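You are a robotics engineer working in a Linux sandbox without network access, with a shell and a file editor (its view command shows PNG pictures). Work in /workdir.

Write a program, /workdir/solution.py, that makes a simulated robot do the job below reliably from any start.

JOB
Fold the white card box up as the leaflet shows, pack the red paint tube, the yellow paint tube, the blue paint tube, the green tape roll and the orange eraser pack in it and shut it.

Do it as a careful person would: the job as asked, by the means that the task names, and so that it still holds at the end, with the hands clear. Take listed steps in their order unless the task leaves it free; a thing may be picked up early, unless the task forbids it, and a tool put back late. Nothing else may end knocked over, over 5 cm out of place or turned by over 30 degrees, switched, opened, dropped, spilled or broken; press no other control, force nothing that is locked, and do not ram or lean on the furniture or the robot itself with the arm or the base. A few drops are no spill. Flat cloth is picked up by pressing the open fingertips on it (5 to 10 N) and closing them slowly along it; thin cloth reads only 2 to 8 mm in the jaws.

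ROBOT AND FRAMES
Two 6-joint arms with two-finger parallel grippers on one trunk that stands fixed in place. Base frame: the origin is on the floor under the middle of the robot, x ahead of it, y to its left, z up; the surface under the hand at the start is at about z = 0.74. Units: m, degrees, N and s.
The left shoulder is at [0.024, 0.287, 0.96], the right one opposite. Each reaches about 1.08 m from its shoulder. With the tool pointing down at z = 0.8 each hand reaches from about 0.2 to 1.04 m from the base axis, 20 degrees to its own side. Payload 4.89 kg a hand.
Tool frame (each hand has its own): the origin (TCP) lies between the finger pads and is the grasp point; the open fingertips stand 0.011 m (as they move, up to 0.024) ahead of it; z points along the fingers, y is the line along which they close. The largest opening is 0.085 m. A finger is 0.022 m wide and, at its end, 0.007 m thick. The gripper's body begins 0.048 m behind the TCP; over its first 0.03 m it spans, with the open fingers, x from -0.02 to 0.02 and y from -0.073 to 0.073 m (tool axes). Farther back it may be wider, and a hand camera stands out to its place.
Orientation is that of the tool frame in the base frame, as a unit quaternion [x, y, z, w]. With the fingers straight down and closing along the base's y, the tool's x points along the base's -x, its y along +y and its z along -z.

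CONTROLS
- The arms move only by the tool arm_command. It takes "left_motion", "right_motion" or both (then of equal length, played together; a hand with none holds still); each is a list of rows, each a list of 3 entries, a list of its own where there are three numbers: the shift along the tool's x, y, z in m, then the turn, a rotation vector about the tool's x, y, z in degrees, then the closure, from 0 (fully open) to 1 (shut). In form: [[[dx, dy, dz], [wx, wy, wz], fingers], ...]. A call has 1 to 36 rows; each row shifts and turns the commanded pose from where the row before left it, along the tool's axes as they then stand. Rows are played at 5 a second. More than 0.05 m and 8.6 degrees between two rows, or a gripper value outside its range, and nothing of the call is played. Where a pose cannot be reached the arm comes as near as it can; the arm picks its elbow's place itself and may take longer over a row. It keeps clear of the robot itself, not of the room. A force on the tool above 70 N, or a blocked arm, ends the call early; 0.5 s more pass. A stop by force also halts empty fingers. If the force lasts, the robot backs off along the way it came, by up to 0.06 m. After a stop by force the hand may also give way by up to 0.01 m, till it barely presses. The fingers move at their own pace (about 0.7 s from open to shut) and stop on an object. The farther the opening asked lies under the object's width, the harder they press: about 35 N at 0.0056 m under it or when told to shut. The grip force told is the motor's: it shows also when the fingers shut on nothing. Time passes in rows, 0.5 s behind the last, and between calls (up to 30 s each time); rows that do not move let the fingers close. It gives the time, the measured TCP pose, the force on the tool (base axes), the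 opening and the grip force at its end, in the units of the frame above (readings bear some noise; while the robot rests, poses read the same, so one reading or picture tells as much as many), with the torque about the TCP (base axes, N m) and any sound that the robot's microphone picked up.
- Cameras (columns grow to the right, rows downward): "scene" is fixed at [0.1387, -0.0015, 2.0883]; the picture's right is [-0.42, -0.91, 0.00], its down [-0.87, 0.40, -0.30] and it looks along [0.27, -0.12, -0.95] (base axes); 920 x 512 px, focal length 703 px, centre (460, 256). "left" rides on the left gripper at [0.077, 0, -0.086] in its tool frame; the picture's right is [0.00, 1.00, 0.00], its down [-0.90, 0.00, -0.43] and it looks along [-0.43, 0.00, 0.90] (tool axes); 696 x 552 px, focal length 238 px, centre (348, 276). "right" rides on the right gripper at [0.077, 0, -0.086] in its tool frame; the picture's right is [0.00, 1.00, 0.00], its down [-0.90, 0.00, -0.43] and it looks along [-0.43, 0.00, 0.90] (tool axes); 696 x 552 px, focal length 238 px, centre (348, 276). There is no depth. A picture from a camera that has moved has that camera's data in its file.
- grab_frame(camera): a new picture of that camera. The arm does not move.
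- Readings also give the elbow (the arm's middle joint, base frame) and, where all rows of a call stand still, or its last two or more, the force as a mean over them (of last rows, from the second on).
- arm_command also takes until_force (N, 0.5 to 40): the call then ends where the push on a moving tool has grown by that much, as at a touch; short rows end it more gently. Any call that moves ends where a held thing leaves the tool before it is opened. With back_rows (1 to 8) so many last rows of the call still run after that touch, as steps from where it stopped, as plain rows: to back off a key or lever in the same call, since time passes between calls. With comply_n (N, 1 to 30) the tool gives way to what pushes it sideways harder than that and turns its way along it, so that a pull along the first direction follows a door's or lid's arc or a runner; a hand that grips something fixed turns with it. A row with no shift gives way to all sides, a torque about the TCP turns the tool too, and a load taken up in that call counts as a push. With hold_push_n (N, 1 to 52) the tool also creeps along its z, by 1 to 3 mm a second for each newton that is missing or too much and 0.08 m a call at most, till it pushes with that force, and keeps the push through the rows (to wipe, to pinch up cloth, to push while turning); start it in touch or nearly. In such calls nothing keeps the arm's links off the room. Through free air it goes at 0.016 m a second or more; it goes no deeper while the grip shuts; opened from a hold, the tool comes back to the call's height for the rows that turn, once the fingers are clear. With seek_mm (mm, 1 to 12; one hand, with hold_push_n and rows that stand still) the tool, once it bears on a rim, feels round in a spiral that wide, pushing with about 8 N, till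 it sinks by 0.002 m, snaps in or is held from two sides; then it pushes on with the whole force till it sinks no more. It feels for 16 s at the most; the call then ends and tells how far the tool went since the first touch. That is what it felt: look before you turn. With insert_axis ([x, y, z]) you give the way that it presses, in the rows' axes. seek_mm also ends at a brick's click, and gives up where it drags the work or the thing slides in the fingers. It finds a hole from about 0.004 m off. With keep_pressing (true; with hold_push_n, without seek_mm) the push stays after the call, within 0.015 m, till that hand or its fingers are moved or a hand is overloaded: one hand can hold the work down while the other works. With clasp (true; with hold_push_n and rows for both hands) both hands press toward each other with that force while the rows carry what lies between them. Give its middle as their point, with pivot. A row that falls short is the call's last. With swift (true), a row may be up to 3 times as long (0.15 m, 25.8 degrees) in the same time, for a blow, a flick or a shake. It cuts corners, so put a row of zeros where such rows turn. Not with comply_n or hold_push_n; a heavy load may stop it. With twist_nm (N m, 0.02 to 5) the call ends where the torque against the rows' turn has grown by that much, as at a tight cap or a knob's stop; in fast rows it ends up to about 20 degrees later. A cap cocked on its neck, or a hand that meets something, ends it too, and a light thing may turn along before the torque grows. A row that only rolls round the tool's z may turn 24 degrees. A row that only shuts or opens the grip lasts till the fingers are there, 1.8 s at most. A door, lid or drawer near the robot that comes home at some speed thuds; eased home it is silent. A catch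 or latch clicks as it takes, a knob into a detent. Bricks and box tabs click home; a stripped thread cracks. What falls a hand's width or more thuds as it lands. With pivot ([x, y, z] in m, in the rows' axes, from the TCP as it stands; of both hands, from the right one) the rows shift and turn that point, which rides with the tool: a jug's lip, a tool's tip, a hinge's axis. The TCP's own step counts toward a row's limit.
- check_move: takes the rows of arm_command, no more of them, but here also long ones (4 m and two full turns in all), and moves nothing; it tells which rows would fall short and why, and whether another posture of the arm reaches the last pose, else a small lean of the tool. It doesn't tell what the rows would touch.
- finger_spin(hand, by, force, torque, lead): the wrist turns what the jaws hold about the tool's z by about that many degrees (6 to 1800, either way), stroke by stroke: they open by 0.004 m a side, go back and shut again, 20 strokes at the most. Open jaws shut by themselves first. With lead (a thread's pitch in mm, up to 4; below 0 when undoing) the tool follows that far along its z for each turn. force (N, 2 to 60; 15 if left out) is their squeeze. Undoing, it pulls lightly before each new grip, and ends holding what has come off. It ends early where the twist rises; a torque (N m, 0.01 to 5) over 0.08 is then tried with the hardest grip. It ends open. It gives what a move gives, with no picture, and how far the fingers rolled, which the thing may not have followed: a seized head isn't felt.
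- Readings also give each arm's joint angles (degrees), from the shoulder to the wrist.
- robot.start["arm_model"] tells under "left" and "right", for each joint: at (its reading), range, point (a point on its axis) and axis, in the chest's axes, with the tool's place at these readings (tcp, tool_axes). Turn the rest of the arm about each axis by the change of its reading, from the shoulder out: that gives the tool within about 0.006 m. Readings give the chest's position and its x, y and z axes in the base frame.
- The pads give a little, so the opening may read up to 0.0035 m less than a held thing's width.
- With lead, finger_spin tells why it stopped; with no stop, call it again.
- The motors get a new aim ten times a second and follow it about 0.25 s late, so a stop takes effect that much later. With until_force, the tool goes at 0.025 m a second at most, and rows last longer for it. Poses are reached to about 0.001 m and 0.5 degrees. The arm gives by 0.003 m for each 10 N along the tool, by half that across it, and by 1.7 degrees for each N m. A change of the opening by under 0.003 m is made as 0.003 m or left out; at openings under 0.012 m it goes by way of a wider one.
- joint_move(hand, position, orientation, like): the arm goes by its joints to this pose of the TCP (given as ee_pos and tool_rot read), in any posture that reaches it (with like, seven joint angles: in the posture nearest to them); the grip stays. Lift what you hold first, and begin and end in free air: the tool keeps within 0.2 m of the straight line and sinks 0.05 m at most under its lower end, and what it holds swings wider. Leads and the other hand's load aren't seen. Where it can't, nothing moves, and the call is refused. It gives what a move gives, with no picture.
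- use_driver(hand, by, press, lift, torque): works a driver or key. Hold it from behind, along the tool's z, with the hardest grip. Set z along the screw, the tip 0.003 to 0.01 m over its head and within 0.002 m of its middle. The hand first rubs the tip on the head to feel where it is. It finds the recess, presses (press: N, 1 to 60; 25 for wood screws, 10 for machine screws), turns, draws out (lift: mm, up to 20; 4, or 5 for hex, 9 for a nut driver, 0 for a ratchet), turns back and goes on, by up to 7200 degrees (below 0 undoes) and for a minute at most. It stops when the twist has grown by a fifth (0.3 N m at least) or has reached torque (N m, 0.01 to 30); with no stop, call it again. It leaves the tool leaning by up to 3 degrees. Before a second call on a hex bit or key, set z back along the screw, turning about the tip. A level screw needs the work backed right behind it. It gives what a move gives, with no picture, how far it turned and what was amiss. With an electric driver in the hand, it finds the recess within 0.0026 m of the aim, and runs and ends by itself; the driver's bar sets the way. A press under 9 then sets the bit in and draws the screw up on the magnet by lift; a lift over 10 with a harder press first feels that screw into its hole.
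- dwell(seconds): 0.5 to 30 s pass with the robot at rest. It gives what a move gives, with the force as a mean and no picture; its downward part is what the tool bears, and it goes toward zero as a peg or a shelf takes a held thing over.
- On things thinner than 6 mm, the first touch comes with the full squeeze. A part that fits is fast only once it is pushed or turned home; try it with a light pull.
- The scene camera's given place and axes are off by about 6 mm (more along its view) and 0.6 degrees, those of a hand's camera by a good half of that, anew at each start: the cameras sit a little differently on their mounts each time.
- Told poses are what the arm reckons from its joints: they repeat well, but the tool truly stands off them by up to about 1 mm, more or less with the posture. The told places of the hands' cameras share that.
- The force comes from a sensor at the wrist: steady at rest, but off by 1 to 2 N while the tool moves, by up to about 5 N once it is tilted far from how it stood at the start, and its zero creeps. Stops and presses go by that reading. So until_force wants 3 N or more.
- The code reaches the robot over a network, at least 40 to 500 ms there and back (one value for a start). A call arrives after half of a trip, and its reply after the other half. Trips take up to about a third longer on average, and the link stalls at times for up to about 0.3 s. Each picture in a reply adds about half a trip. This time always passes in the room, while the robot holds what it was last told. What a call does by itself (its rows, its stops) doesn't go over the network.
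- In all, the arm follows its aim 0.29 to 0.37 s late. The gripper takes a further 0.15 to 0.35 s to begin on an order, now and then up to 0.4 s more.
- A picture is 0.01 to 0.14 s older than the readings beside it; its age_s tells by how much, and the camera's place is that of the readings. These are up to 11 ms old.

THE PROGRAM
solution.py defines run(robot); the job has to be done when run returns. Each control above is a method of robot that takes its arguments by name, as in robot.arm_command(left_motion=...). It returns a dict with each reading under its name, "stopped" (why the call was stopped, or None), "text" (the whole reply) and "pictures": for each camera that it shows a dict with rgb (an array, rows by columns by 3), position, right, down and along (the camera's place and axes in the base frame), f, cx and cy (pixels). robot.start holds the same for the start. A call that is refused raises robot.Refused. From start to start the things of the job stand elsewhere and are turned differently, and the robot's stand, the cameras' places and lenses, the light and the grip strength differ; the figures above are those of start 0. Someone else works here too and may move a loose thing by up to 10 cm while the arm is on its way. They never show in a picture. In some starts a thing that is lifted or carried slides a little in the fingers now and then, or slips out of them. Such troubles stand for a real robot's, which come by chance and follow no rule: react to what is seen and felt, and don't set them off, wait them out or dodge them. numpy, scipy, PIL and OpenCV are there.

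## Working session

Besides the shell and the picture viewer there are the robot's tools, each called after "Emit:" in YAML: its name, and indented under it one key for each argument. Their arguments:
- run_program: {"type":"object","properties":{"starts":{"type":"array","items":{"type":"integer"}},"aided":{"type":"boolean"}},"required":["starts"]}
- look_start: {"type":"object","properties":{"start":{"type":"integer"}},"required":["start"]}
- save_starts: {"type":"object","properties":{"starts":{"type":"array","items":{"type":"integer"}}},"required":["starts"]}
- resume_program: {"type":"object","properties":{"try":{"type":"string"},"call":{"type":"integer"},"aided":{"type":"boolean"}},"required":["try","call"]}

Start 0 reads:
time: 0.0
left_ee_pos: [0.5396, 0.1521, 0.9948]
left_tool_rot: [0.0, 1.0, 0.0, 0.0]
left_contact_force: [0.0, 0.0, 0.0]
left_torque: [0.0, 0.0, 0.0]
left_width: 0.0853
left_finger_force: 0.0
left_joint angles: [15.1, 9.2, 0.0, 102.2, 111.3, 90.0, 15.1]
left_elbow: [0.1232, 0.396, 1.3798]
right_ee_pos: [0.4976, -0.2574, 1.0791]
right_tool_rot: [0.0, 1.0, 0.0, -0.001]
right_contact_force: [0.0, 0.0, 0.0]
right_torque: [0.0, 0.0, 0.0]
right_width: 0.0853
right_finger_force: 0.0
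right_joint angles: [3.7, -5.4, 0.0, 104.5, 99.0, 89.9, 3.7]
right_elbow: [0.0198, -0.4159, 1.383]
chest position: [0.0, -0.0, 0.96]
chest axes: [[1.0, 0.0, 0.0], [0.0, 1.0, 0.0], [0.0, 0.0, 1.0]]
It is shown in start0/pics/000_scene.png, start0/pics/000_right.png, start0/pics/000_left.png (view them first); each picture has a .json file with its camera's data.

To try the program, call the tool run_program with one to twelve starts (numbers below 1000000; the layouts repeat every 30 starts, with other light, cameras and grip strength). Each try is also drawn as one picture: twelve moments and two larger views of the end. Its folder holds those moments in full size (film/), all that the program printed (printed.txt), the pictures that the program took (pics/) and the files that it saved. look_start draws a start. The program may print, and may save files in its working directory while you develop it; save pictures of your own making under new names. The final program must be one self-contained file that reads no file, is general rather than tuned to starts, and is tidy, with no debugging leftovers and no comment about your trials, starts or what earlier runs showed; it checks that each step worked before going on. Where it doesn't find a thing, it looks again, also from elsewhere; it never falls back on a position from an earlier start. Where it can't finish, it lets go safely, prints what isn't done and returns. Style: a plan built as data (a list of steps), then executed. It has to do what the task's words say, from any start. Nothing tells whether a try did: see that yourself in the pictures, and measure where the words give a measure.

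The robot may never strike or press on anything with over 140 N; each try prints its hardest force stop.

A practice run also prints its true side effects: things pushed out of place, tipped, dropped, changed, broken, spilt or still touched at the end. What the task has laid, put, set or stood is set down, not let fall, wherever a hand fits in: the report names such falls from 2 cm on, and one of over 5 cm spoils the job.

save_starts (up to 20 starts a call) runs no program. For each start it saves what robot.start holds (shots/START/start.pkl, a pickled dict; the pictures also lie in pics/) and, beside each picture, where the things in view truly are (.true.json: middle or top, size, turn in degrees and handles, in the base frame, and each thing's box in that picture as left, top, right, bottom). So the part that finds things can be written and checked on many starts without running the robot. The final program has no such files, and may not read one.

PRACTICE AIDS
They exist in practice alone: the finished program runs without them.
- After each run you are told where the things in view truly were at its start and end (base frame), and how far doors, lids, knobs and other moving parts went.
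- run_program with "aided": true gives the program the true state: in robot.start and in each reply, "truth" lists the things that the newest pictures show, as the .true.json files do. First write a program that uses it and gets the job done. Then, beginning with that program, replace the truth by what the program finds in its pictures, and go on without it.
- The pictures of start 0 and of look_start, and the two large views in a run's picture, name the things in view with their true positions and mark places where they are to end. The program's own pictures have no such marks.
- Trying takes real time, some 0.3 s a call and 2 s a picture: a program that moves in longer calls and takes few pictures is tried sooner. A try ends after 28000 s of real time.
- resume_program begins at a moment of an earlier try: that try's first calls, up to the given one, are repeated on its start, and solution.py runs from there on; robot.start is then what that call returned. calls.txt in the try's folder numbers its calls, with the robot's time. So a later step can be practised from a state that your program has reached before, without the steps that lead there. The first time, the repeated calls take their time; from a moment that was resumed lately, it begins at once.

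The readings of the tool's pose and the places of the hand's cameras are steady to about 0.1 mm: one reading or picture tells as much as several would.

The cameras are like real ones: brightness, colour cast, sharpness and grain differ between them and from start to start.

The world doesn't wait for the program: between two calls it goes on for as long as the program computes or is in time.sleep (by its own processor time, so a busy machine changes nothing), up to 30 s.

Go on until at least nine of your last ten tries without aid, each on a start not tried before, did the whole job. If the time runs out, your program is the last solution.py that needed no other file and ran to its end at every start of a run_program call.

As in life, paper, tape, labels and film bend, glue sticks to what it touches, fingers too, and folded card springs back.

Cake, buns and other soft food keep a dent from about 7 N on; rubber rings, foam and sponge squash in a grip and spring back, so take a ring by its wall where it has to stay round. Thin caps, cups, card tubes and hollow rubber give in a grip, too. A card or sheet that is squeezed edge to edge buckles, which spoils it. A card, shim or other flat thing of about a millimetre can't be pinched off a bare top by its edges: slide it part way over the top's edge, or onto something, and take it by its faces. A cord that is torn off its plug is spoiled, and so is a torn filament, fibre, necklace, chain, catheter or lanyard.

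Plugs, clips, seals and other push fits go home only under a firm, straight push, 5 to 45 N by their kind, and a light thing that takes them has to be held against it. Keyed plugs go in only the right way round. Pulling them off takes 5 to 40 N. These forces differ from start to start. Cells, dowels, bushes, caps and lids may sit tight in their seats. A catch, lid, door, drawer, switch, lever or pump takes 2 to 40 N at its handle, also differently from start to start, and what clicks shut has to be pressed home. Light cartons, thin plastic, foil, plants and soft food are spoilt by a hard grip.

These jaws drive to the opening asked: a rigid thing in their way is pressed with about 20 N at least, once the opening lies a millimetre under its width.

```bash
cd /workdir; ls -laR . | head -50; nproc; free -g; python3 -c "import numpy, scipy, cv2, PIL; print(numpy.__version__, scipy.__version__, cv2.__version__, PIL.__version__)"; cat start0/pics/*.json
```

```text
.:
total 16
drwxr-xr-x  4 agent agent 4096 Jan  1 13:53 .
drwxr-xr-x 22 root  root  4096 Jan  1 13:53 ..
drwxr-xr-x  2 agent agent 4096 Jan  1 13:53 pics
drwxr-xr-x  3 agent agent 4096 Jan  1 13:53 start0

./pics:
total 8
drwxr-xr-x 2 agent agent 4096 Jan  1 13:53 .
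drwxr-xr-x 4 agent agent 4096 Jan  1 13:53 ..

./start0:
total 12
drwxr-xr-x 3 agent agent 4096 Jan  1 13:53 .
drwxr-xr-x 4 agent agent 4096 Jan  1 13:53 ..
drwxr-xr-x 2 agent agent 4096 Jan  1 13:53 pics

./start0/pics:
total 1956
drwxr-xr-x 2 agent agent   4096 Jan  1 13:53 .
drwxr-xr-x 3 agent agent   4096 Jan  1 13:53 ..
-rw-r--r-- 1 agent agent    195 Jan  1  1970 000_left.json
-rw-r--r-- 1 agent agent 616576 Jan  1  1970 000_left.png
-rw-r--r-- 1 agent agent    195 Jan  1  1970 000_right.json
-rw-r--r-- 1 agent agent 501673 Jan  1  1970 000_right.png
-rw-r--r-- 1 agent agent    200 Jan  1  1970 000_scene.json
-rw-r--r-- 1 agent agent 859421 Jan  1  1970 000_scene.png
2
               total        used        free      shared  buff/cache   available
Mem:               3           0           3           0           0           3
Swap:              0           0           0
2.3.5 1.16.1 4.12.0 12.3.0
{"position": [0.4626, 0.1521, 1.0808], "right": [-0.0007, 1.0, 0.0001], "down": [0.9033, 0.0005, 0.4291], "along": [0.4291, 0.0003, -0.9033], "f": 237.9, "cx": 348.0, "cy": 276.0, "age_s": 0.034}{"position": [0.4199, -0.2579, 1.165], "right": [-0.0004, 1.0, 0.001], "down": [0.9038, -0.0001, 0.4281], "along": [0.4281, 0.0011, -0.9038], "f": 237.9, "cx": 348.0, "cy": 276.0, "age_s": 0.013}{"position": [0.1387, -0.0015, 2.0883], "right": [-0.4195, -0.9078, 0.0], "down": [-0.8668, 0.4006, -0.2969], "along": [0.2695, -0.1245, -0.9549], "f": 703.4, "cx": 460.0, "cy": 256.0, "age_s": 0.083}
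```

View /workdir/start0/pics/000_scene.png

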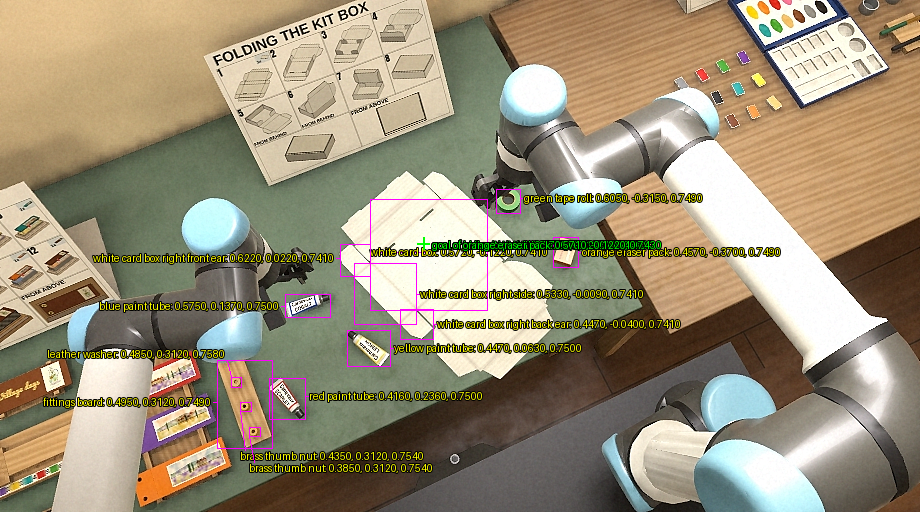

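View /workdir/start0/pics/000_right.png

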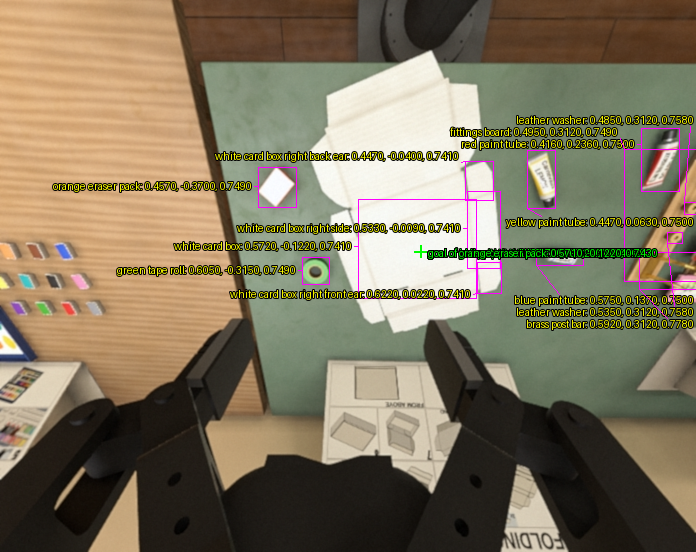

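View /workdir/start0/pics/000_left.png

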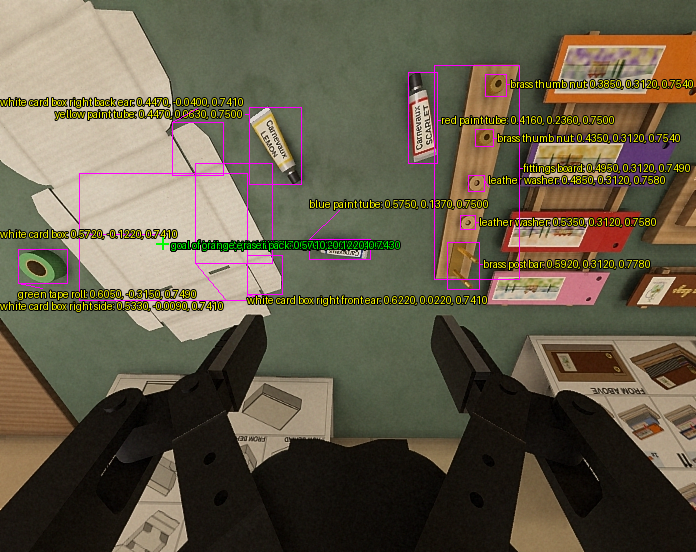

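Emit:
save_starts:
  starts: [0,1,2,3,4,5,6,7,8,9,10,11,12,13,14,15,16,17,18,19]

```text
shots/0: start.pkl, pics/000_scene.true.json, pics/000_right.true.json, pics/000_left.true.json
shots/1: start.pkl, pics/000_scene.true.json, pics/000_right.true.json, pics/000_left.true.json
shots/2: start.pkl, pics/000_scene.true.json, pics/000_right.true.json, pics/000_left.true.json
shots/3: start.pkl, pics/000_scene.true.json, pics/000_right.true.json, pics/000_left.true.json
shots/4: start.pkl, pics/000_scene.true.json, pics/000_right.true.json, pics/000_left.true.json
shots/5: start.pkl, pics/000_scene.true.json, pics/000_right.true.json, pics/000_left.true.json
shots/6: start.pkl, pics/000_scene.true.json, pics/000_right.true.json, pics/000_left.true.json
shots/7: start.pkl, pics/000_scene.true.json, pics/000_right.true.json, pics/000_left.true.json
shots/8: start.pkl, pics/000_scene.true.json, pics/000_right.true.json, pics/000_left.true.json
shots/9: start.pkl, pics/000_scene.true.json, pics/000_right.true.json, pics/000_left.true.json
shots/10: start.pkl, pics/000_scene.true.json, pics/000_right.true.json, pics/000_left.true.json
shots/11: start.pkl, pics/000_scene.true.json, pics/000_right.true.json, pics/000_left.true.json
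shots/12: start.pkl, pics/000_scene.true.json, pics/000_right.true.json, pics/000_left.true.json
shots/13: start.pkl, pics/000_scene.true.json, pics/000_right.true.json, pics/000_left.true.json
shots/14: start.pkl, pics/000_scene.true.json, pics/000_right.true.json, pics/000_left.true.json
shots/15: start.pkl, pics/000_scene.true.json, pics/000_right.true.json, pics/000_left.true.json
shots/16: start.pkl, pics/000_scene.true.json, pics/000_right.true.json, pics/000_left.true.json
shots/17: start.pkl, pics/000_scene.true.json, pics/000_right.true.json, pics/000_left.true.json
shots/18: start.pkl, pics/000_scene.true.json, pics/000_right.true.json, pics/000_left.true.json
shots/19: start.pkl, pics/000_scene.true.json, pics/000_right.true.json, pics/000_left.true.json
```

Emit:
save_starts:
  starts: [20,21,22,23,24,25,26,27,28,29]

```text
shots/20: start.pkl, pics/000_scene.true.json, pics/000_right.true.json, pics/000_left.true.json
shots/21: start.pkl, pics/000_scene.true.json, pics/000_right.true.json, pics/000_left.true.json
shots/22: start.pkl, pics/000_scene.true.json, pics/000_right.true.json, pics/000_left.true.json
shots/23: start.pkl, pics/000_scene.true.json, pics/000_right.true.json, pics/000_left.true.json
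shots/24: start.pkl, pics/000_scene.true.json, pics/000_right.true.json, pics/000_left.true.json
shots/25: start.pkl, pics/000_scene.true.json, pics/000_right.true.json, pics/000_left.true.json
shots/26: start.pkl, pics/000_scene.true.json, pics/000_right.true.json, pics/000_left.true.json
shots/27: start.pkl, pics/000_scene.true.json, pics/000_right.true.json, pics/000_left.true.json
shots/28: start.pkl, pics/000_scene.true.json, pics/000_right.true.json, pics/000_left.true.json
shots/29: start.pkl, pics/000_scene.true.json, pics/000_right.true.json, pics/000_left.true.json
```

```bash
cd /workdir; ls -R shots/0; cat shots/0/pics/000_scene.true.json; python3 -c "
import pickle
s=pickle.load(open('shots/0/start.pkl','rb'))
for k,v in s.items():
    if k=='pictures':
        for c,p in v.items(): print(c,{a:(b.shape if a=='rgb' else b) for a,b in p.items()})
    else: print(k,':',v)
"
```

```text
shots/0:
pics
start.pkl

shots/0/pics:
000_left.json
000_left.png
000_left.true.json
000_right.json
000_right.png
000_right.true.json
000_scene.json
000_scene.png
000_scene.true.json
{"time_s": 0.0, "things": [{"name": "white card box", "centre": [0.572, -0.122, 0.741], "size": [0.193, 0.138, 0.003], "yaw": 109.0, "tilt": 0, "foot_top_z": [0.74, 0.743], "box": [370, 199, 487, 310]}, {"name": "red paint tube", "centre": [0.416, 0.236, 0.75], "size": [0.087, 0.029, 0.019], "yaw": -162.0, "tilt": 0, "foot_top_z": [0.74, 0.759], "box": [269, 378, 305, 419]}, {"name": "white card box inside", "top": [0.571, -0.122, 0.743], "size": [0.166, 0.101], "yaw": 109.0}, {"name": "yellow paint tube", "centre": [0.447, 0.063, 0.75], "size": [0.087, 0.029, 0.019], "yaw": 28.0, "tilt": 0, "foot_top_z": [0.74, 0.759], "box": [347, 330, 390, 366]}, {"name": "blue paint tube", "centre": [0.575, 0.137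, 0.75], "size": [0.087, 0.029, 0.019], "yaw": -98.0, "tilt": 0, "foot_top_z": [0.74, 0.759], "box": [285, 294, 330, 317]}, {"name": "green tape roll", "centre": [0.605, -0.315, 0.749], "size": [0.048, 0.048, 0.018], "yaw": -80.0, "tilt": 0, "foot_top_z": [0.74, 0.758], "box": [496, 189, 520, 213]}, {"name": "orange eraser pack", "centre": [0.457, -0.37, 0.749], "size": [0.05, 0.036, 0.018], "yaw": 137.0, "tilt": 0, "foot_top_z": [0.74, 0.758], "box": [553, 237, 578, 267]}, {"name": "leather washer", "centre": [0.535, 0.312, 0.758], "size": [0.018, 0.018, 0.005], "yaw": 90.0, "tilt": 0, "foot_top_z": [0.756, 0.761]}, {"name": "brass post bar", "centre": [0.592, 0.312, 0.778], "size": [0.018, 0.054, 0.059], "yaw": -90.0, "tilt": 0, "foot_top_z": [0.748, 0.807]}, {"name": "leather washer", "centre": [0.485, 0.312, 0.758], "size": [0.018, 0.018, 0.005], "yaw": 90.0, "tilt": 0, "foot_top_z": [0.756, 0.761], "box": [231, 377, 241, 387]}, {"name": "white card box right front ear", "centre": [0.622, 0.022, 0.741], "handles": [[0.644, 0.025, 0.741]], "moves": "turns", "axis": [0.33, -0.94, 0.0], "pivot": [0.594, 0.013, 0.741], "now": -0.0, "shut_open": [90.0, 0.0], "box": [340, 244, 370, 276]}, {"name": "white card box right side", "centre": [0.533, -0.009, 0.741], "moves": "turns", "axis": [0.94, 0.33, 0.0], "pivot": [0.54, -0.031, 0.741], "now": 0.0, "shut_open": [90.0, 0.0], "box": [354, 263, 416, 324]}, {"name": "fittings board", "centre": [0.495, 0.312, 0.749], "size": [0.05, 0.26, 0.019], "yaw": -90.0, "tilt": 0, "foot_top_z": [0.74, 0.759], "box": [217, 360, 272, 448]}, {"name": "brass thumb nut", "centre": [0.435, 0.312, 0.754], "size": [0.016, 0.015, 0.013], "yaw": 90.0, "tilt": 0, "foot_top_z": [0.748, 0.761], "box": [240, 402, 251, 411]}, {"name": "brass thumb nut", "centre":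 [0.385, 0.312, 0.754], "size": [0.016, 0.015, 0.013], "yaw": 90.0, "tilt": 0, "foot_top_z": [0.748, 0.761], "box": [249, 427, 260, 436]}, {"name": "white card box right back ear", "centre": [0.447, -0.04, 0.741], "handles": [[0.43, -0.05, 0.741]], "moves": "turns", "axis": [-0.33, 0.94, 0.0], "pivot": [0.471, -0.031, 0.741], "now": 0.0, "shut_open": [90.0, 0.0], "box": [400, 309, 433, 339]}]}stopped : None
text : time: 0.0
left_ee_pos: [0.5396, 0.1521, 0.9948]
left_tool_rot: [0.0, 1.0, 0.0, 0.0]
left_contact_force: [0.0, 0.0, 0.0]
left_torque: [0.0, 0.0, 0.0]
left_width: 0.0853
left_finger_force: 0.0
left_joint angles: [15.1, 9.2, 0.0, 102.2, 111.3, 90.0, 15.1]
left_elbow: [0.1232, 0.396, 1.3798]
right_ee_pos: [0.4976, -0.2574, 1.0791]
right_tool_rot: [0.0, 1.0, 0.0, -0.001]
right_contact_force: [0.0, 0.0, 0.0]
right_torque: [0.0, 0.0, 0.0]
right_width: 0.0853
right_finger_force: 0.0
right_joint angles: [3.7, -5.4, 0.0, 104.5, 99.0, 89.9, 3.7]
right_elbow: [0.0198, -0.4159, 1.383]
chest position: [0.0, -0.0, 0.96]
chest axes: [[1.0, 0.0, 0.0], [0.0, 1.0, 0.0], [0.0, 0.0, 1.0]]
time : 0.0
left_ee_pos : [0.5396, 0.1521, 0.9948]
left_tool_rot : [0.0, 1.0, 0.0, 0.0]
left_contact_force : [0.0, 0.0, 0.0]
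left_torque : [0.0, 0.0, 0.0]
left_width : 0.0853
left_finger_force : 0.0
left_joint angles : [15.1, 9.2, 0.0, 102.2, 111.3, 90.0, 15.1]
left_elbow : [0.1232, 0.396, 1.3798]
right_ee_pos : [0.4976, -0.2574, 1.0791]
right_tool_rot : [0.0, 1.0, 0.0, -0.001]
right_contact_force : [0.0, 0.0, 0.0]
right_torque : [0.0, 0.0, 0.0]
right_width : 0.0853
right_finger_force : 0.0
right_joint angles : [3.7, -5.4, 0.0, 104.5, 99.0, 89.9, 3.7]
right_elbow : [0.0198, -0.4159, 1.383]
chest position : [0.0, -0.0, 0.96]
chest axes : [[1.0, 0.0, 0.0], [0.0, 1.0, 0.0], [0.0, 0.0, 1.0]]
scene {'position': array([ 1.3870e-01, -1.5000e-03,  2.0883e+00]), 'right': array([-0.4195, -0.9078,  0.    ]), 'down': array([-0.8668,  0.4006, -0.2969]), 'along': array([ 0.2695, -0.1245, -0.9549]), 'f': 703.4, 'cx': 460.0, 'cy': 256.0, 'age_s': 0.083, 'rgb': (512, 920, 3)}
right {'position': array([ 0.4199, -0.2579,  1.165 ]), 'right': array([-4.e-04,  1.e+00,  1.e-03]), 'down': array([ 9.038e-01, -1.000e-04,  4.281e-01]), 'along': array([ 0.4281,  0.0011, -0.9038]), 'f': 237.9, 'cx': 348.0, 'cy': 276.0, 'age_s': 0.013, 'rgb': (552, 696, 3)}
left {'position': array([0.4626, 0.1521, 1.0808]), 'right': array([-7.e-04,  1.e+00,  1.e-04]), 'down': array([9.033e-01, 5.000e-04, 4.291e-01]), 'along': array([ 4.291e-01,  3.000e-04, -9.033e-01]), 'f': 237.9, 'cx': 348.0, 'cy': 276.0, 'age_s': 0.034, 'rgb': (552, 696, 3)}
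arm_model : {'left': {'at': [15.08, 9.15, 0.0, 102.19, 111.33, 90.01, 15.09], 'range': [[-170.0, 170.0], [-95.0, 112.0], [0.0, 0.0], [2.0, 164.0], [-66.0, 273.0], [-170.0, 170.0], [-175.0, 175.0]], 'point': [[0.06, 0.42, 0.0], [0.0241, 0.2868, 0.0], [0.0241, 0.2868, 0.0], [0.1235, 0.3956, 0.4196], [0.476, 0.3007, 0.2769], [0.443, 0.178, 0.2769], [0.5395, 0.152, 0.1769]], 'axis': [[0.0, 0.0, -1.0], [0.2602, 0.9656, 0.0], [0.0, 0.0, 0.0], [0.2602, 0.9656, 0.0], [-0.2602, -0.9656, 0.0], [0.9656, -0.2602, -0.0003], [0.0002, -0.0002, 1.0]], 'slides': [False, False, False, False, False, False, False], 'tcp': [0.5395, 0.1521, 0.0348], 'tool_axes': [[-1.0, -0.0003, 0.0002], [-0.0003, 1.0, 0.0002], [-0.0002, 0.0002, -1.0]]}, 'right': {'at': [3.66, -5.37, 0.0, 104.45, 99.01, 89.95, 3.67], 'range': [[-170.0, 170.0], [-95.0, 112.0], [0.0, 0.0], [2.0, 164.0], [-66.0, 273.0], [-170.0, 170.0], [-175.0, 175.0]], 'point': [[0.06, -0.42, 0.0], [0.0512, -0.2823, 0.0], [0.0512, -0.2823, 0.0], [0.0199, -0.4156, 0.4231], [0.4062, -0.3909, 0.3612], [0.3981, -0.2641, 0.3612], [0.4977, -0.2577, 0.2611]], 'axis': [[0.0, 0.0, 1.0], [-0.0638, 0.998, 0.0], [0.0, 0.0, 0.0], [-0.0638, 0.998, 0.0], [0.0638, -0.998, 0.0], [-0.998, -0.0638, 0.0013], [-0.0014, 0.0008, -1.0]], 'slides': [False, False, False, False, False, False, False], 'tcp': [0.4975, -0.2575, 0.1191], 'tool_axes': [[-1.0, 0.0001, 0.0014], [0.0001, 1.0, 0.0008], [-0.0014, 0.0008, -1.0]]}}
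```

```bash
cd /workdir; python3 -c "
from PIL import Image
im=Image.open('shots/0/pics/000_scene.png')
im.crop((190,0,470,200)).resize((1400,1000),Image.LANCZOS).save('pics/leaf.png')
W=Image.new('RGB',(920*2,512*3))
for i in range(6):
    W.paste(Image.open(f'shots/{i}/pics/000_scene.png'),((i%2)*920,(i//2)*512))
W.save('pics/m.png')
"
python3 - <<'E'
import json
for i in range(30):
    d={}
    for c in ['scene','left','right']:
        for t in json.load(open(f'/workdir/shots/{i}/pics/000_{c}.true.json'))['things']:
            d[t['name']]=t
    s=f'{i}: '
    for n in ['white card box','red paint tube','yellow paint tube','blue paint tube','green tape roll','orange eraser pack']:
        t=d.get(n)
        s+= f"{n.split()[0][:3]} {t['centre'][0]:.2f},{t['centre'][1]:.2f},{t['yaw']:.0f} | " if t else 'none | '
    print(s, d['white card box']['size'], d['white card box']['centre'][2])
E
```

```text
0: whi 0.57,-0.12,109 | red 0.42,0.24,-162 | yel 0.45,0.06,28 | blu 0.57,0.14,-98 | gre 0.60,-0.32,-80 | ora 0.46,-0.37,137 |  [0.193, 0.138, 0.003] 0.741
1: whi 0.63,-0.02,-91 | red 0.56,0.17,-161 | yel 0.58,0.26,31 | blu 0.79,0.31,148 | gre 0.50,-0.30,-47 | ora 0.60,-0.23,153 |  [0.193, 0.138, 0.003] 0.741
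2: whi 0.46,-0.03,-91 | red 0.43,0.27,66 | yel 0.53,0.32,41 | blu 0.58,0.19,-179 | gre 0.51,-0.24,-71 | ora 0.42,-0.27,29 |  [0.193, 0.138, 0.003] 0.741
3: whi 0.59,-0.08,-95 | red 0.64,0.12,151 | yel 0.52,0.13,-84 | blu 0.43,0.16,59 | gre 0.64,-0.28,-50 | ora 0.75,-0.28,-90 |  [0.193, 0.138, 0.003] 0.741
4: whi 0.53,0.07,-56 | red 0.43,0.30,107 | yel 0.53,0.36,-65 | blu 0.35,0.25,69 | gre 0.47,-0.18,-1 | ora 0.61,-0.14,112 |  [0.193, 0.138, 0.003] 0.741
5: whi 0.50,0.03,-81 | red 0.40,0.21,-16 | yel 0.61,0.22,-8 | blu 0.48,0.35,164 | gre 0.68,-0.27,57 | ora 0.64,-0.14,77 |  [0.193, 0.138, 0.003] 0.741
6: whi 0.49,0.14,-104 | red 0.38,0.36,-67 | yel 0.68,0.32,-71 | blu 0.60,0.43,3 | gre 0.36,-0.06,152 | ora 0.45,-0.13,-76 |  [0.193, 0.138, 0.003] 0.741
7: whi 0.57,-0.11,-114 | red 0.51,0.11,-40 | yel 0.74,0.10,38 | blu 0.66,0.18,-112 | gre 0.45,-0.33,-81 | ora 0.40,-0.24,99 |  [0.193, 0.138, 0.003] 0.741
8: whi 0.53,-0.02,-93 | red 0.54,0.27,150 | yel 0.40,0.30,-117 | blu 0.77,0.25,175 | gre 0.63,-0.25,-163 | ora 0.70,-0.20,163 |  [0.193, 0.138, 0.003] 0.741
9: whi 0.65,0.11,64 | red 0.45,0.42,-160 | yel 0.65,0.40,-62 | blu 0.69,0.29,36 | gre 0.67,-0.13,-89 | ora 0.51,-0.12,-29 |  [0.193, 0.138, 0.003] 0.742
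10: whi 0.57,0.14,-77 | red 0.66,0.31,-67 | yel 0.53,0.37,-122 | blu 0.76,0.46,-88 | gre 0.63,-0.09,-26 | ora 0.50,-0.09,97 |  [0.193, 0.138, 0.003] 0.741
11: whi 0.56,-0.04,-94 | red 0.42,0.09,-110 | yel 0.73,0.15,-76 | blu 0.63,0.17,16 | gre 0.49,-0.29,-179 | ora 0.61,-0.28,84 |  [0.193, 0.138, 0.003] 0.741
12: whi 0.56,0.05,-108 | red 0.65,0.24,138 | yel 0.50,0.29,-68 | blu 0.78,0.28,16 | gre 0.64,-0.21,117 | ora 0.82,-0.29,82 |  [0.193, 0.138, 0.003] 0.741
13: whi 0.51,-0.00,-94 | red 0.64,0.18,157 | yel 0.40,0.29,119 | blu 0.64,0.34,-8 | gre 0.48,-0.25,87 | ora 0.40,-0.17,-151 |  [0.193, 0.138, 0.003] 0.741
14: whi 0.67,0.09,-82 | red 0.51,0.34,-31 | yel 0.80,0.29,-173 | blu 0.66,0.39,-4 | gre 0.64,-0.19,0 | ora 0.54,-0.13,-40 |  [0.193, 0.138, 0.003] 0.741
15: whi 0.58,0.03,-71 | red 0.43,0.29,-31 | yel 0.43,0.19,-32 | blu 0.58,0.26,133 | gre 0.65,-0.16,-60 | ora 0.47,-0.20,151 |  [0.193, 0.138, 0.003] 0.741
16: whi 0.63,-0.05,-93 | red 0.55,0.34,-160 | yel 0.89,0.20,-75 | blu 0.66,0.30,25 | gre 0.52,-0.24,149 | ora 0.61,-0.27,-161 |  [0.193, 0.138, 0.003] 0.741
17: whi 0.54,-0.00,-119 | red 0.50,0.32,-172 | yel 0.69,0.28,-41 | blu 0.38,0.20,-176 | gre 0.36,-0.20,57 | ora 0.51,-0.24,-175 |  [0.193, 0.138, 0.003] 0.741
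18: whi 0.66,-0.04,-113 | red 0.53,0.18,23 | yel 0.68,0.21,74 | blu 0.77,0.20,169 | gre 0.56,-0.21,-93 | ora 0.75,-0.29,-172 |  [0.193, 0.138, 0.003] 0.741
19: whi 0.47,0.01,-90 | red 0.43,0.28,-10 | yel 0.55,0.23,53 | blu 0.67,0.23,-8 | gre 0.53,-0.26,114 | ora 0.44,-0.22,91 |  [0.193, 0.138, 0.003] 0.741
20: whi 0.49,-0.09,-104 | red 0.51,0.25,-136 | yel 0.38,0.24,99 | blu 0.66,0.15,13 | gre 0.34,-0.26,-78 | ora 0.42,-0.36,170 |  [0.193, 0.138, 0.003] 0.741
21: whi 0.64,0.15,18 | red 0.34,0.23,-96 | yel 0.40,0.10,-122 | blu 0.39,0.32,158 | gre 0.38,-0.13,-55 | ora 0.48,-0.07,-170 |  [0.193, 0.138, 0.003] 0.741
22: whi 0.52,0.02,-102 | red 0.37,0.28,113 | yel 0.57,0.33,7 | blu 0.68,0.20,-127 | gre 0.60,-0.20,-79 | ora 0.45,-0.23,-24 |  [0.193, 0.138, 0.003] 0.741
23: whi 0.50,-0.09,-89 | red 0.41,0.10,-19 | yel 0.44,0.27,150 | blu 0.67,0.16,28 | gre 0.46,-0.29,118 | ora 0.60,-0.30,147 |  [0.193, 0.138, 0.003] 0.741
24: whi 0.64,0.03,-12 | red 0.45,0.31,36 | yel 0.50,0.43,-25 | blu 0.61,0.40,-136 | gre 0.45,-0.14,-76 | ora 0.56,-0.20,110 |  [0.193, 0.138, 0.003] 0.741
25: whi 0.49,0.09,-85 | red 0.37,0.41,-150 | yel 0.48,0.34,-54 | blu 0.58,0.32,105 | gre 0.36,-0.17,123 | ora 0.52,-0.13,-67 |  [0.193, 0.138, 0.003] 0.741
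26: whi 0.68,0.05,-91 | red 0.53,0.40,13 | yel 0.72,0.25,-174 | blu 0.76,0.36,119 | gre 0.51,-0.14,37 | ora 0.62,-0.22,156 |  [0.193, 0.138, 0.003] 0.741
27: whi 0.53,0.11,-121 | red 0.41,0.33,82 | yel 0.50,0.37,-145 | blu 0.64,0.38,83 | gre 0.37,-0.10,-127 | ora 0.60,-0.20,112 |  [0.193, 0.138, 0.003] 0.741
28: whi 0.56,0.08,-100 | red 0.53,0.30,134 | yel 0.63,0.27,90 | blu 0.73,0.29,6 | gre 0.45,-0.19,-90 | ora 0.63,-0.15,-67 |  [0.193, 0.138, 0.003] 0.741
29: whi 0.63,0.05,79 | red 0.40,0.29,77 | yel 0.80,0.21,110 | blu 0.53,0.28,-81 | gre 0.60,-0.19,-84 | ora 0.45,-0.13,84 |  [0.193, 0.138, 0.003] 0.741
```

View /workdir/pics/leaf.png

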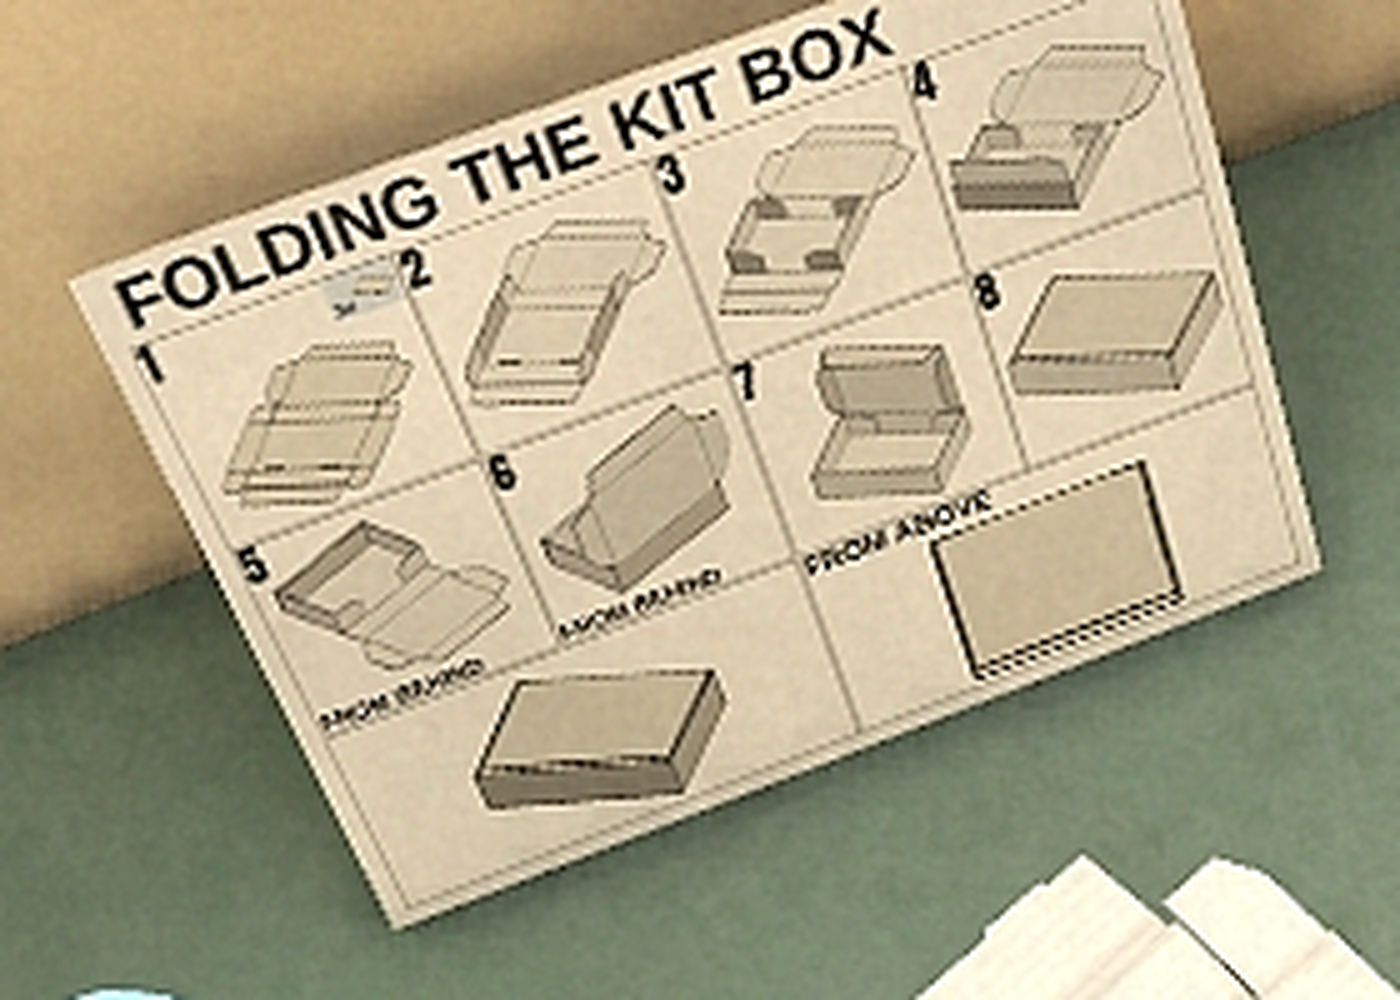

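View /workdir/pics/m.png

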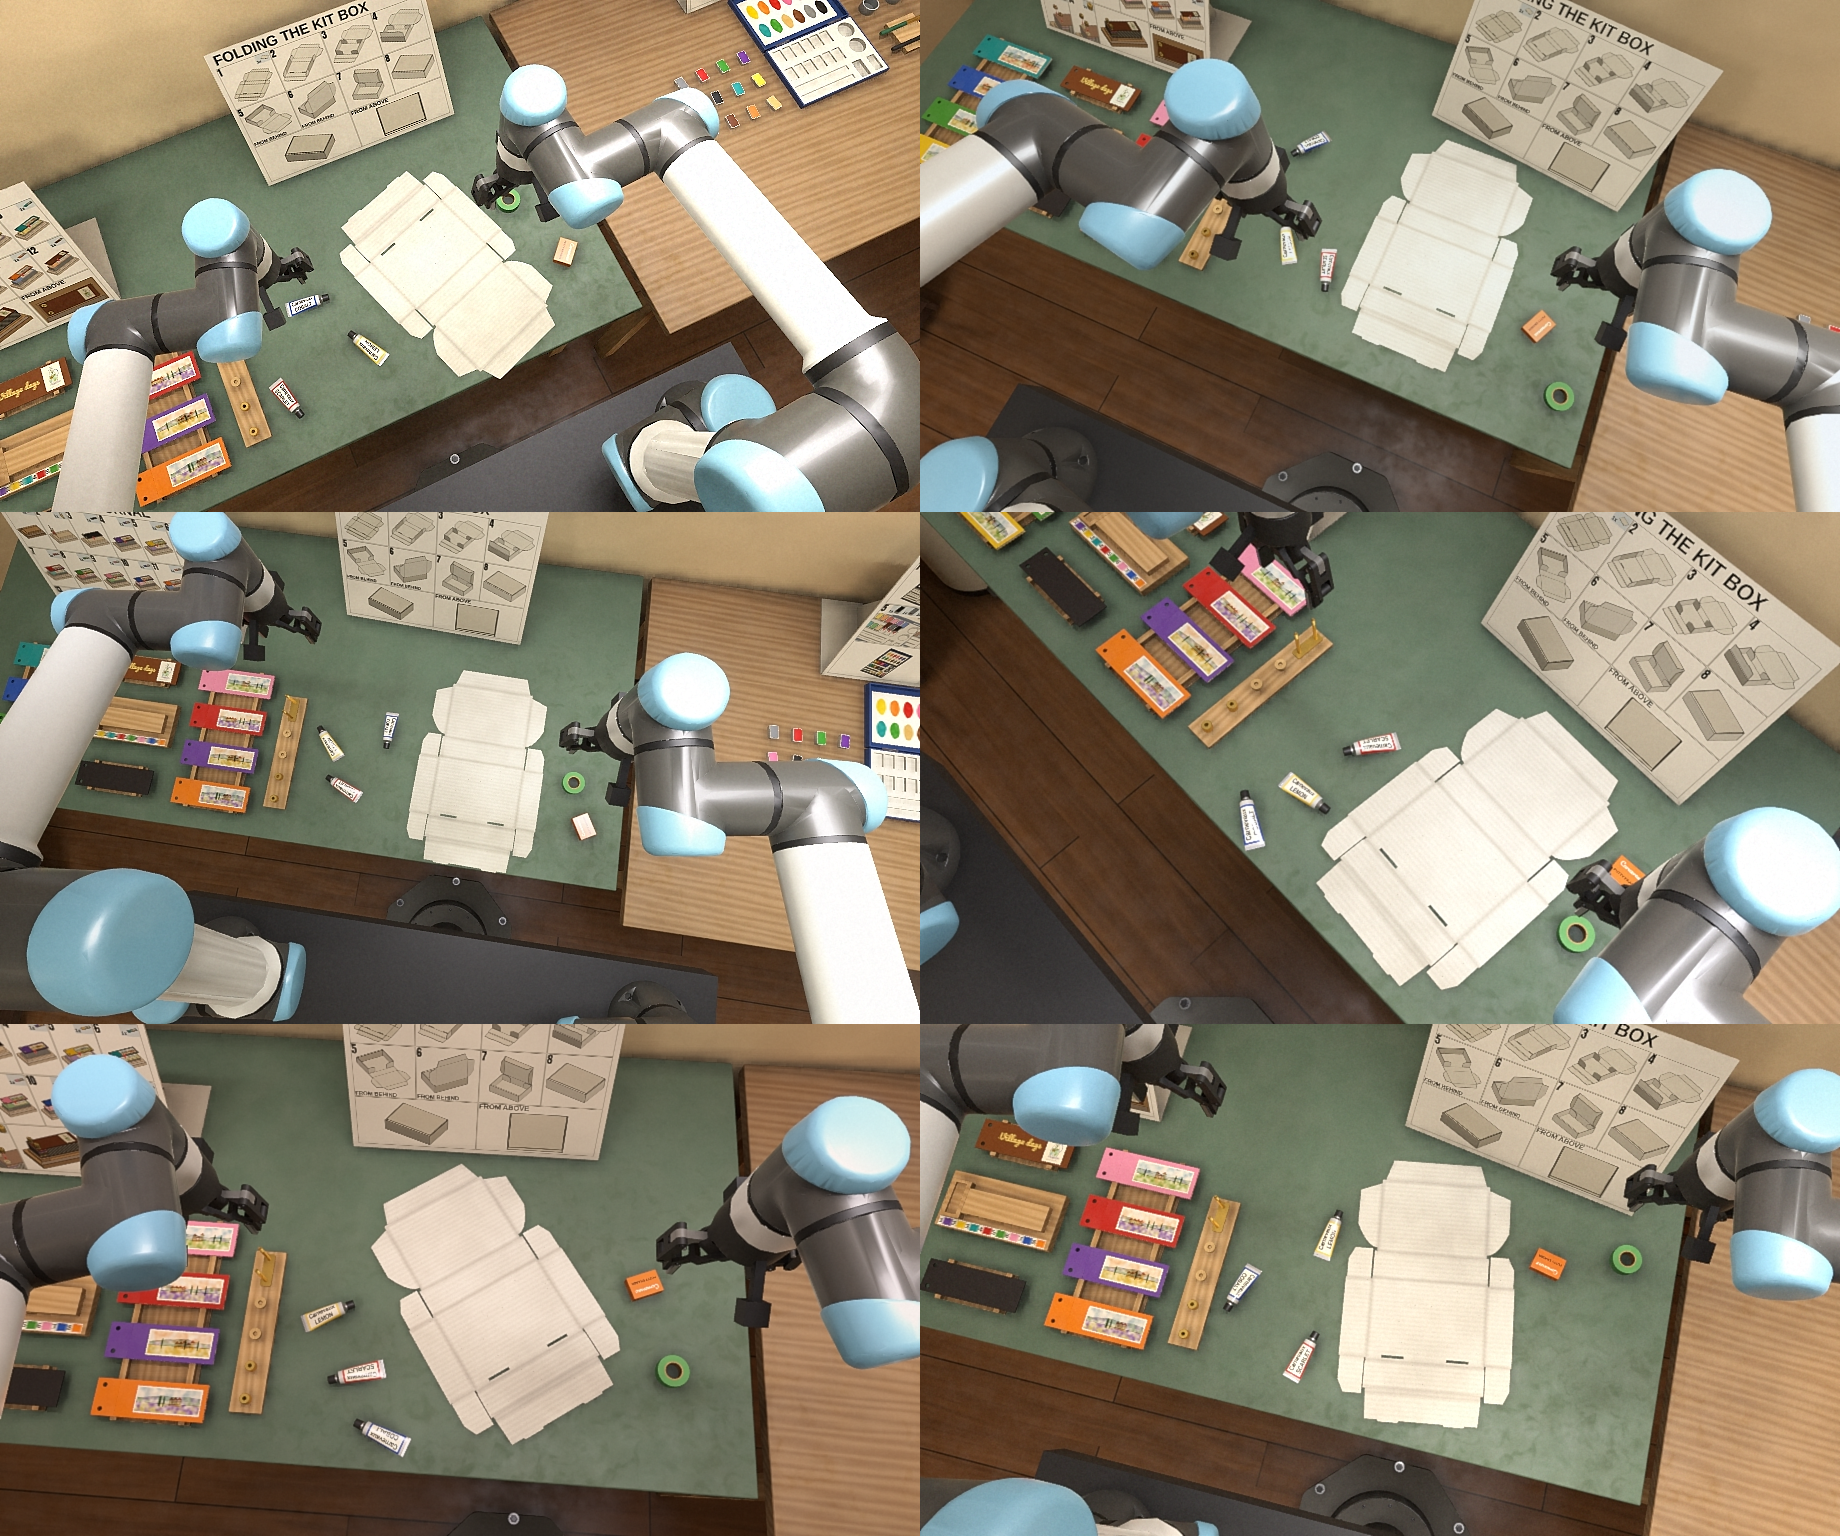

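```bash
cd /workdir; python3 - <<'E'
import json, numpy as np
parts={}
for i in range(30):
    d={}
    for c in ['scene','left','right']:
        for t in json.load(open(f'/workdir/shots/{i}/pics/000_{c}.true.json'))['things']:
            d[t['name']]=t
    b=d['white card box']; y=np.radians(b['yaw']); c=np.array(b['centre'])
    R=np.array([[np.cos(y),-np.sin(y),0],[np.sin(y),np.cos(y),0],[0,0,1]])
    for n,t in d.items():
        if n.startswith('white card box '):
            o={}
            for k in ['centre','pivot','top']:
                if k in t: o[k]=(R.T@(np.array(t[k])-c))
            if 'axis' in t: o['axis']=R.T@np.array(t['axis'])
            if 'handles' in t: o['h']=R.T@(np.array(t['handles'][0])-c)
            for k in ['now','shut_open','size']:
                if k in t: o[k]=np.array(t[k])
            parts.setdefault(n,[]).append(o)
np.set_printoptions(precision=4,suppress=True)
for n,l in parts.items():
    print(n,len(l))
    for k in l[0]:
        a=np.array([o[k] for o in l if k in o]); print('   ',k,a.mean(0),a.std(0))
E
python3 -c "
from PIL import Image
W=Image.new('RGB',(460*4,256*6))
for i in range(24):
    W.paste(Image.open(f'shots/{i+6}/pics/000_scene.png').resize((460,256),Image.LANCZOS),((i%4)*460,(i//4)*256))
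W.save('pics/m.png')
"
```

```text
white card box inside 30
    top [0.0001 0.0016 0.002 ] [0.0004 0.0004 0.0002]
    size [0.166 0.101] [0. 0.]
white card box right front ear 8
    centre [ 0.1191 -0.0945  0.    ] [0.0008 0.0005 0.    ]
    pivot [ 0.12   -0.0656  0.    ] [0.0006 0.0007 0.    ]
    axis [-0.9994 -0.0011  0.    ] [0.0026 0.0058 0.    ]
    h [ 0.1148 -0.1166  0.0001] [0.001  0.0007 0.0003]
    now 0.0 0.0
    shut_open [90.  0.] [0. 0.]
white card box right side 20
    centre [ 0.1192 -0.0001  0.    ] [0.0003 0.0007 0.    ]
    pivot [ 0.0966 -0.0001  0.    ] [0.0004 0.0006 0.    ]
    axis [-0.0004 -1.0003  0.    ] [0.006  0.0024 0.    ]
    now 0.0 0.0
    shut_open [90.  0.] [0. 0.]
white card box right back ear 21
    centre [0.119  0.0911 0.    ] [0.0007 0.0008 0.    ]
    pivot [0.1198 0.0656 0.    ] [0.0004 0.0008 0.    ]
    axis [0.9997 0.0004 0.    ] [0.0022 0.0059 0.    ]
    h [0.1148 0.1103 0.    ] [0.0007 0.0006 0.    ]
    now 0.0 0.0
    shut_open [90.  0.] [0. 0.]
white card box left front ear 4
    centre [-0.1187 -0.0946  0.0003] [0.0004 0.0003 0.0004]
    pivot [-0.1192 -0.0663  0.0003] [0.0005 0.0006 0.0004]
    axis [-0.999  -0.0023  0.    ] [0.0009 0.0047 0.    ]
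    h [-0.1098 -0.117   0.0003] [0.0007 0.0006 0.0004]
    now 0.0 0.0
    shut_open [90.  0.] [0. 0.]
white card box left side 8
    centre [-0.1191 -0.0003  0.    ] [0.0002 0.0009 0.    ]
    pivot [-0.0963 -0.0003  0.    ] [0.0003 0.0006 0.    ]
    axis [-0.002  1.     0.   ] [0.0061 0.0016 0.    ]
    now 0.0 0.0
    shut_open [90.  0.] [0. 0.]
white card box front wall 3
    centre [ 0.    -0.092  0.   ] [0.0005 0.     0.    ]
    pivot [ 0.0005 -0.0691  0.    ] [0.0006 0.0002 0.    ]
    axis [-1.0008  0.0006  0.    ] [0.001  0.0061 0.    ]
    now 0.0 0.0
    shut_open [90.  0.] [0. 0.]
white card box right lid wing 13
    centre [0.1093 0.1806 0.0001] [0.001  0.0006 0.0003]
    pivot [0.0924 0.178  0.0001] [0.0009 0.0005 0.0003]
    axis [-0.001  -0.9999  0.    ] [0.0053 0.002  0.    ]
    h [0.1214 0.191  0.0001] [0.0008 0.0007 0.0003]
    now 0.0 0.0
    shut_open [90.  0.] [0. 0.]
white card box left back ear 7
    centre [-0.1184  0.0913  0.    ] [0.0007 0.0008 0.    ]
    pivot [-0.1194  0.0655  0.    ] [0.0006 0.0006 0.    ]
    axis [ 1.0009 -0.0014  0.    ] [0.0016 0.0065 0.    ]
    h [-0.1096  0.1102  0.    ] [0.0007 0.0007 0.    ]
    now 0.0 0.0
    shut_open [90.  0.] [0. 0.]
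white card box left lid wing 3
    centre [-0.1089  0.1811  0.    ] [0.0017 0.0004 0.    ]
    pivot [-0.092   0.1784  0.    ] [0.0013 0.0006 0.    ]
    axis [-0.0017  1.0011  0.    ] [0.0068 0.0014 0.    ]
    h [-0.1208  0.1915  0.    ] [0.0015 0.0005 0.    ]
    now 0.0 0.0
    shut_open [90.  0.] [0. 0.]
white card box back wall 3
    centre [0.0003 0.0919 0.    ] [0.0005 0.0001 0.    ]
    pivot [0.0004 0.0692 0.    ] [0.0001 0.0002 0.    ]
    axis [ 0.9997 -0.001   0.    ] [0.0003 0.0054 0.    ]
    now 0.0 0.0
    shut_open [90.  0.] [0. 0.]
white card box inner wall 2
    centre [ 0.0005 -0.1427  0.    ] [0.0003 0.0003 0.    ]
    pivot [ 0.0002 -0.1204  0.    ] [0.0001 0.0002 0.    ]
    axis [-1.001   0.0004  0.    ] [0.0012 0.0013 0.    ]
    h [ 0.0005 -0.1569  0.    ] [0.0003 0.0004 0.    ]
    now 0.0 0.0
    shut_open [90.  0.] [0. 0.]
white card box lid 4
    centre [0.0006 0.178  0.0003] [0.0008 0.0001 0.0004]
    pivot [0.0004 0.1138 0.    ] [0.0007 0.0002 0.    ]
    axis [ 1.0001 -0.0025  0.    ] [0.0014 0.0053 0.    ]
    now 0.0 0.0
    shut_open [90.  0.] [0. 0.]
white card box lid flap 4
    centre [0.0009 0.26   0.0003] [0.0005 0.0002 0.0004]
    pivot [0.0008 0.242  0.0003] [0.0001 0.0005 0.0004]
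    axis [ 0.9998 -0.0046  0.    ] [0.0026 0.003  0.    ]
    h [0.0013 0.2708 0.0003] [0.0006 0.0003 0.0004]
    now 0.0 0.0
    shut_open [90.  0.] [0. 0.]
white card box wall top 1
    centre [ 0.0004 -0.1175  0.    ] [0. 0. 0.]
    pivot [ 0.0008 -0.1143  0.    ] [0. 0. 0.]
    axis [-1.0022  0.0017  0.    ] [0. 0. 0.]
    now 0.0 0.0
    shut_open [90.  0.] [0. 0.]
```

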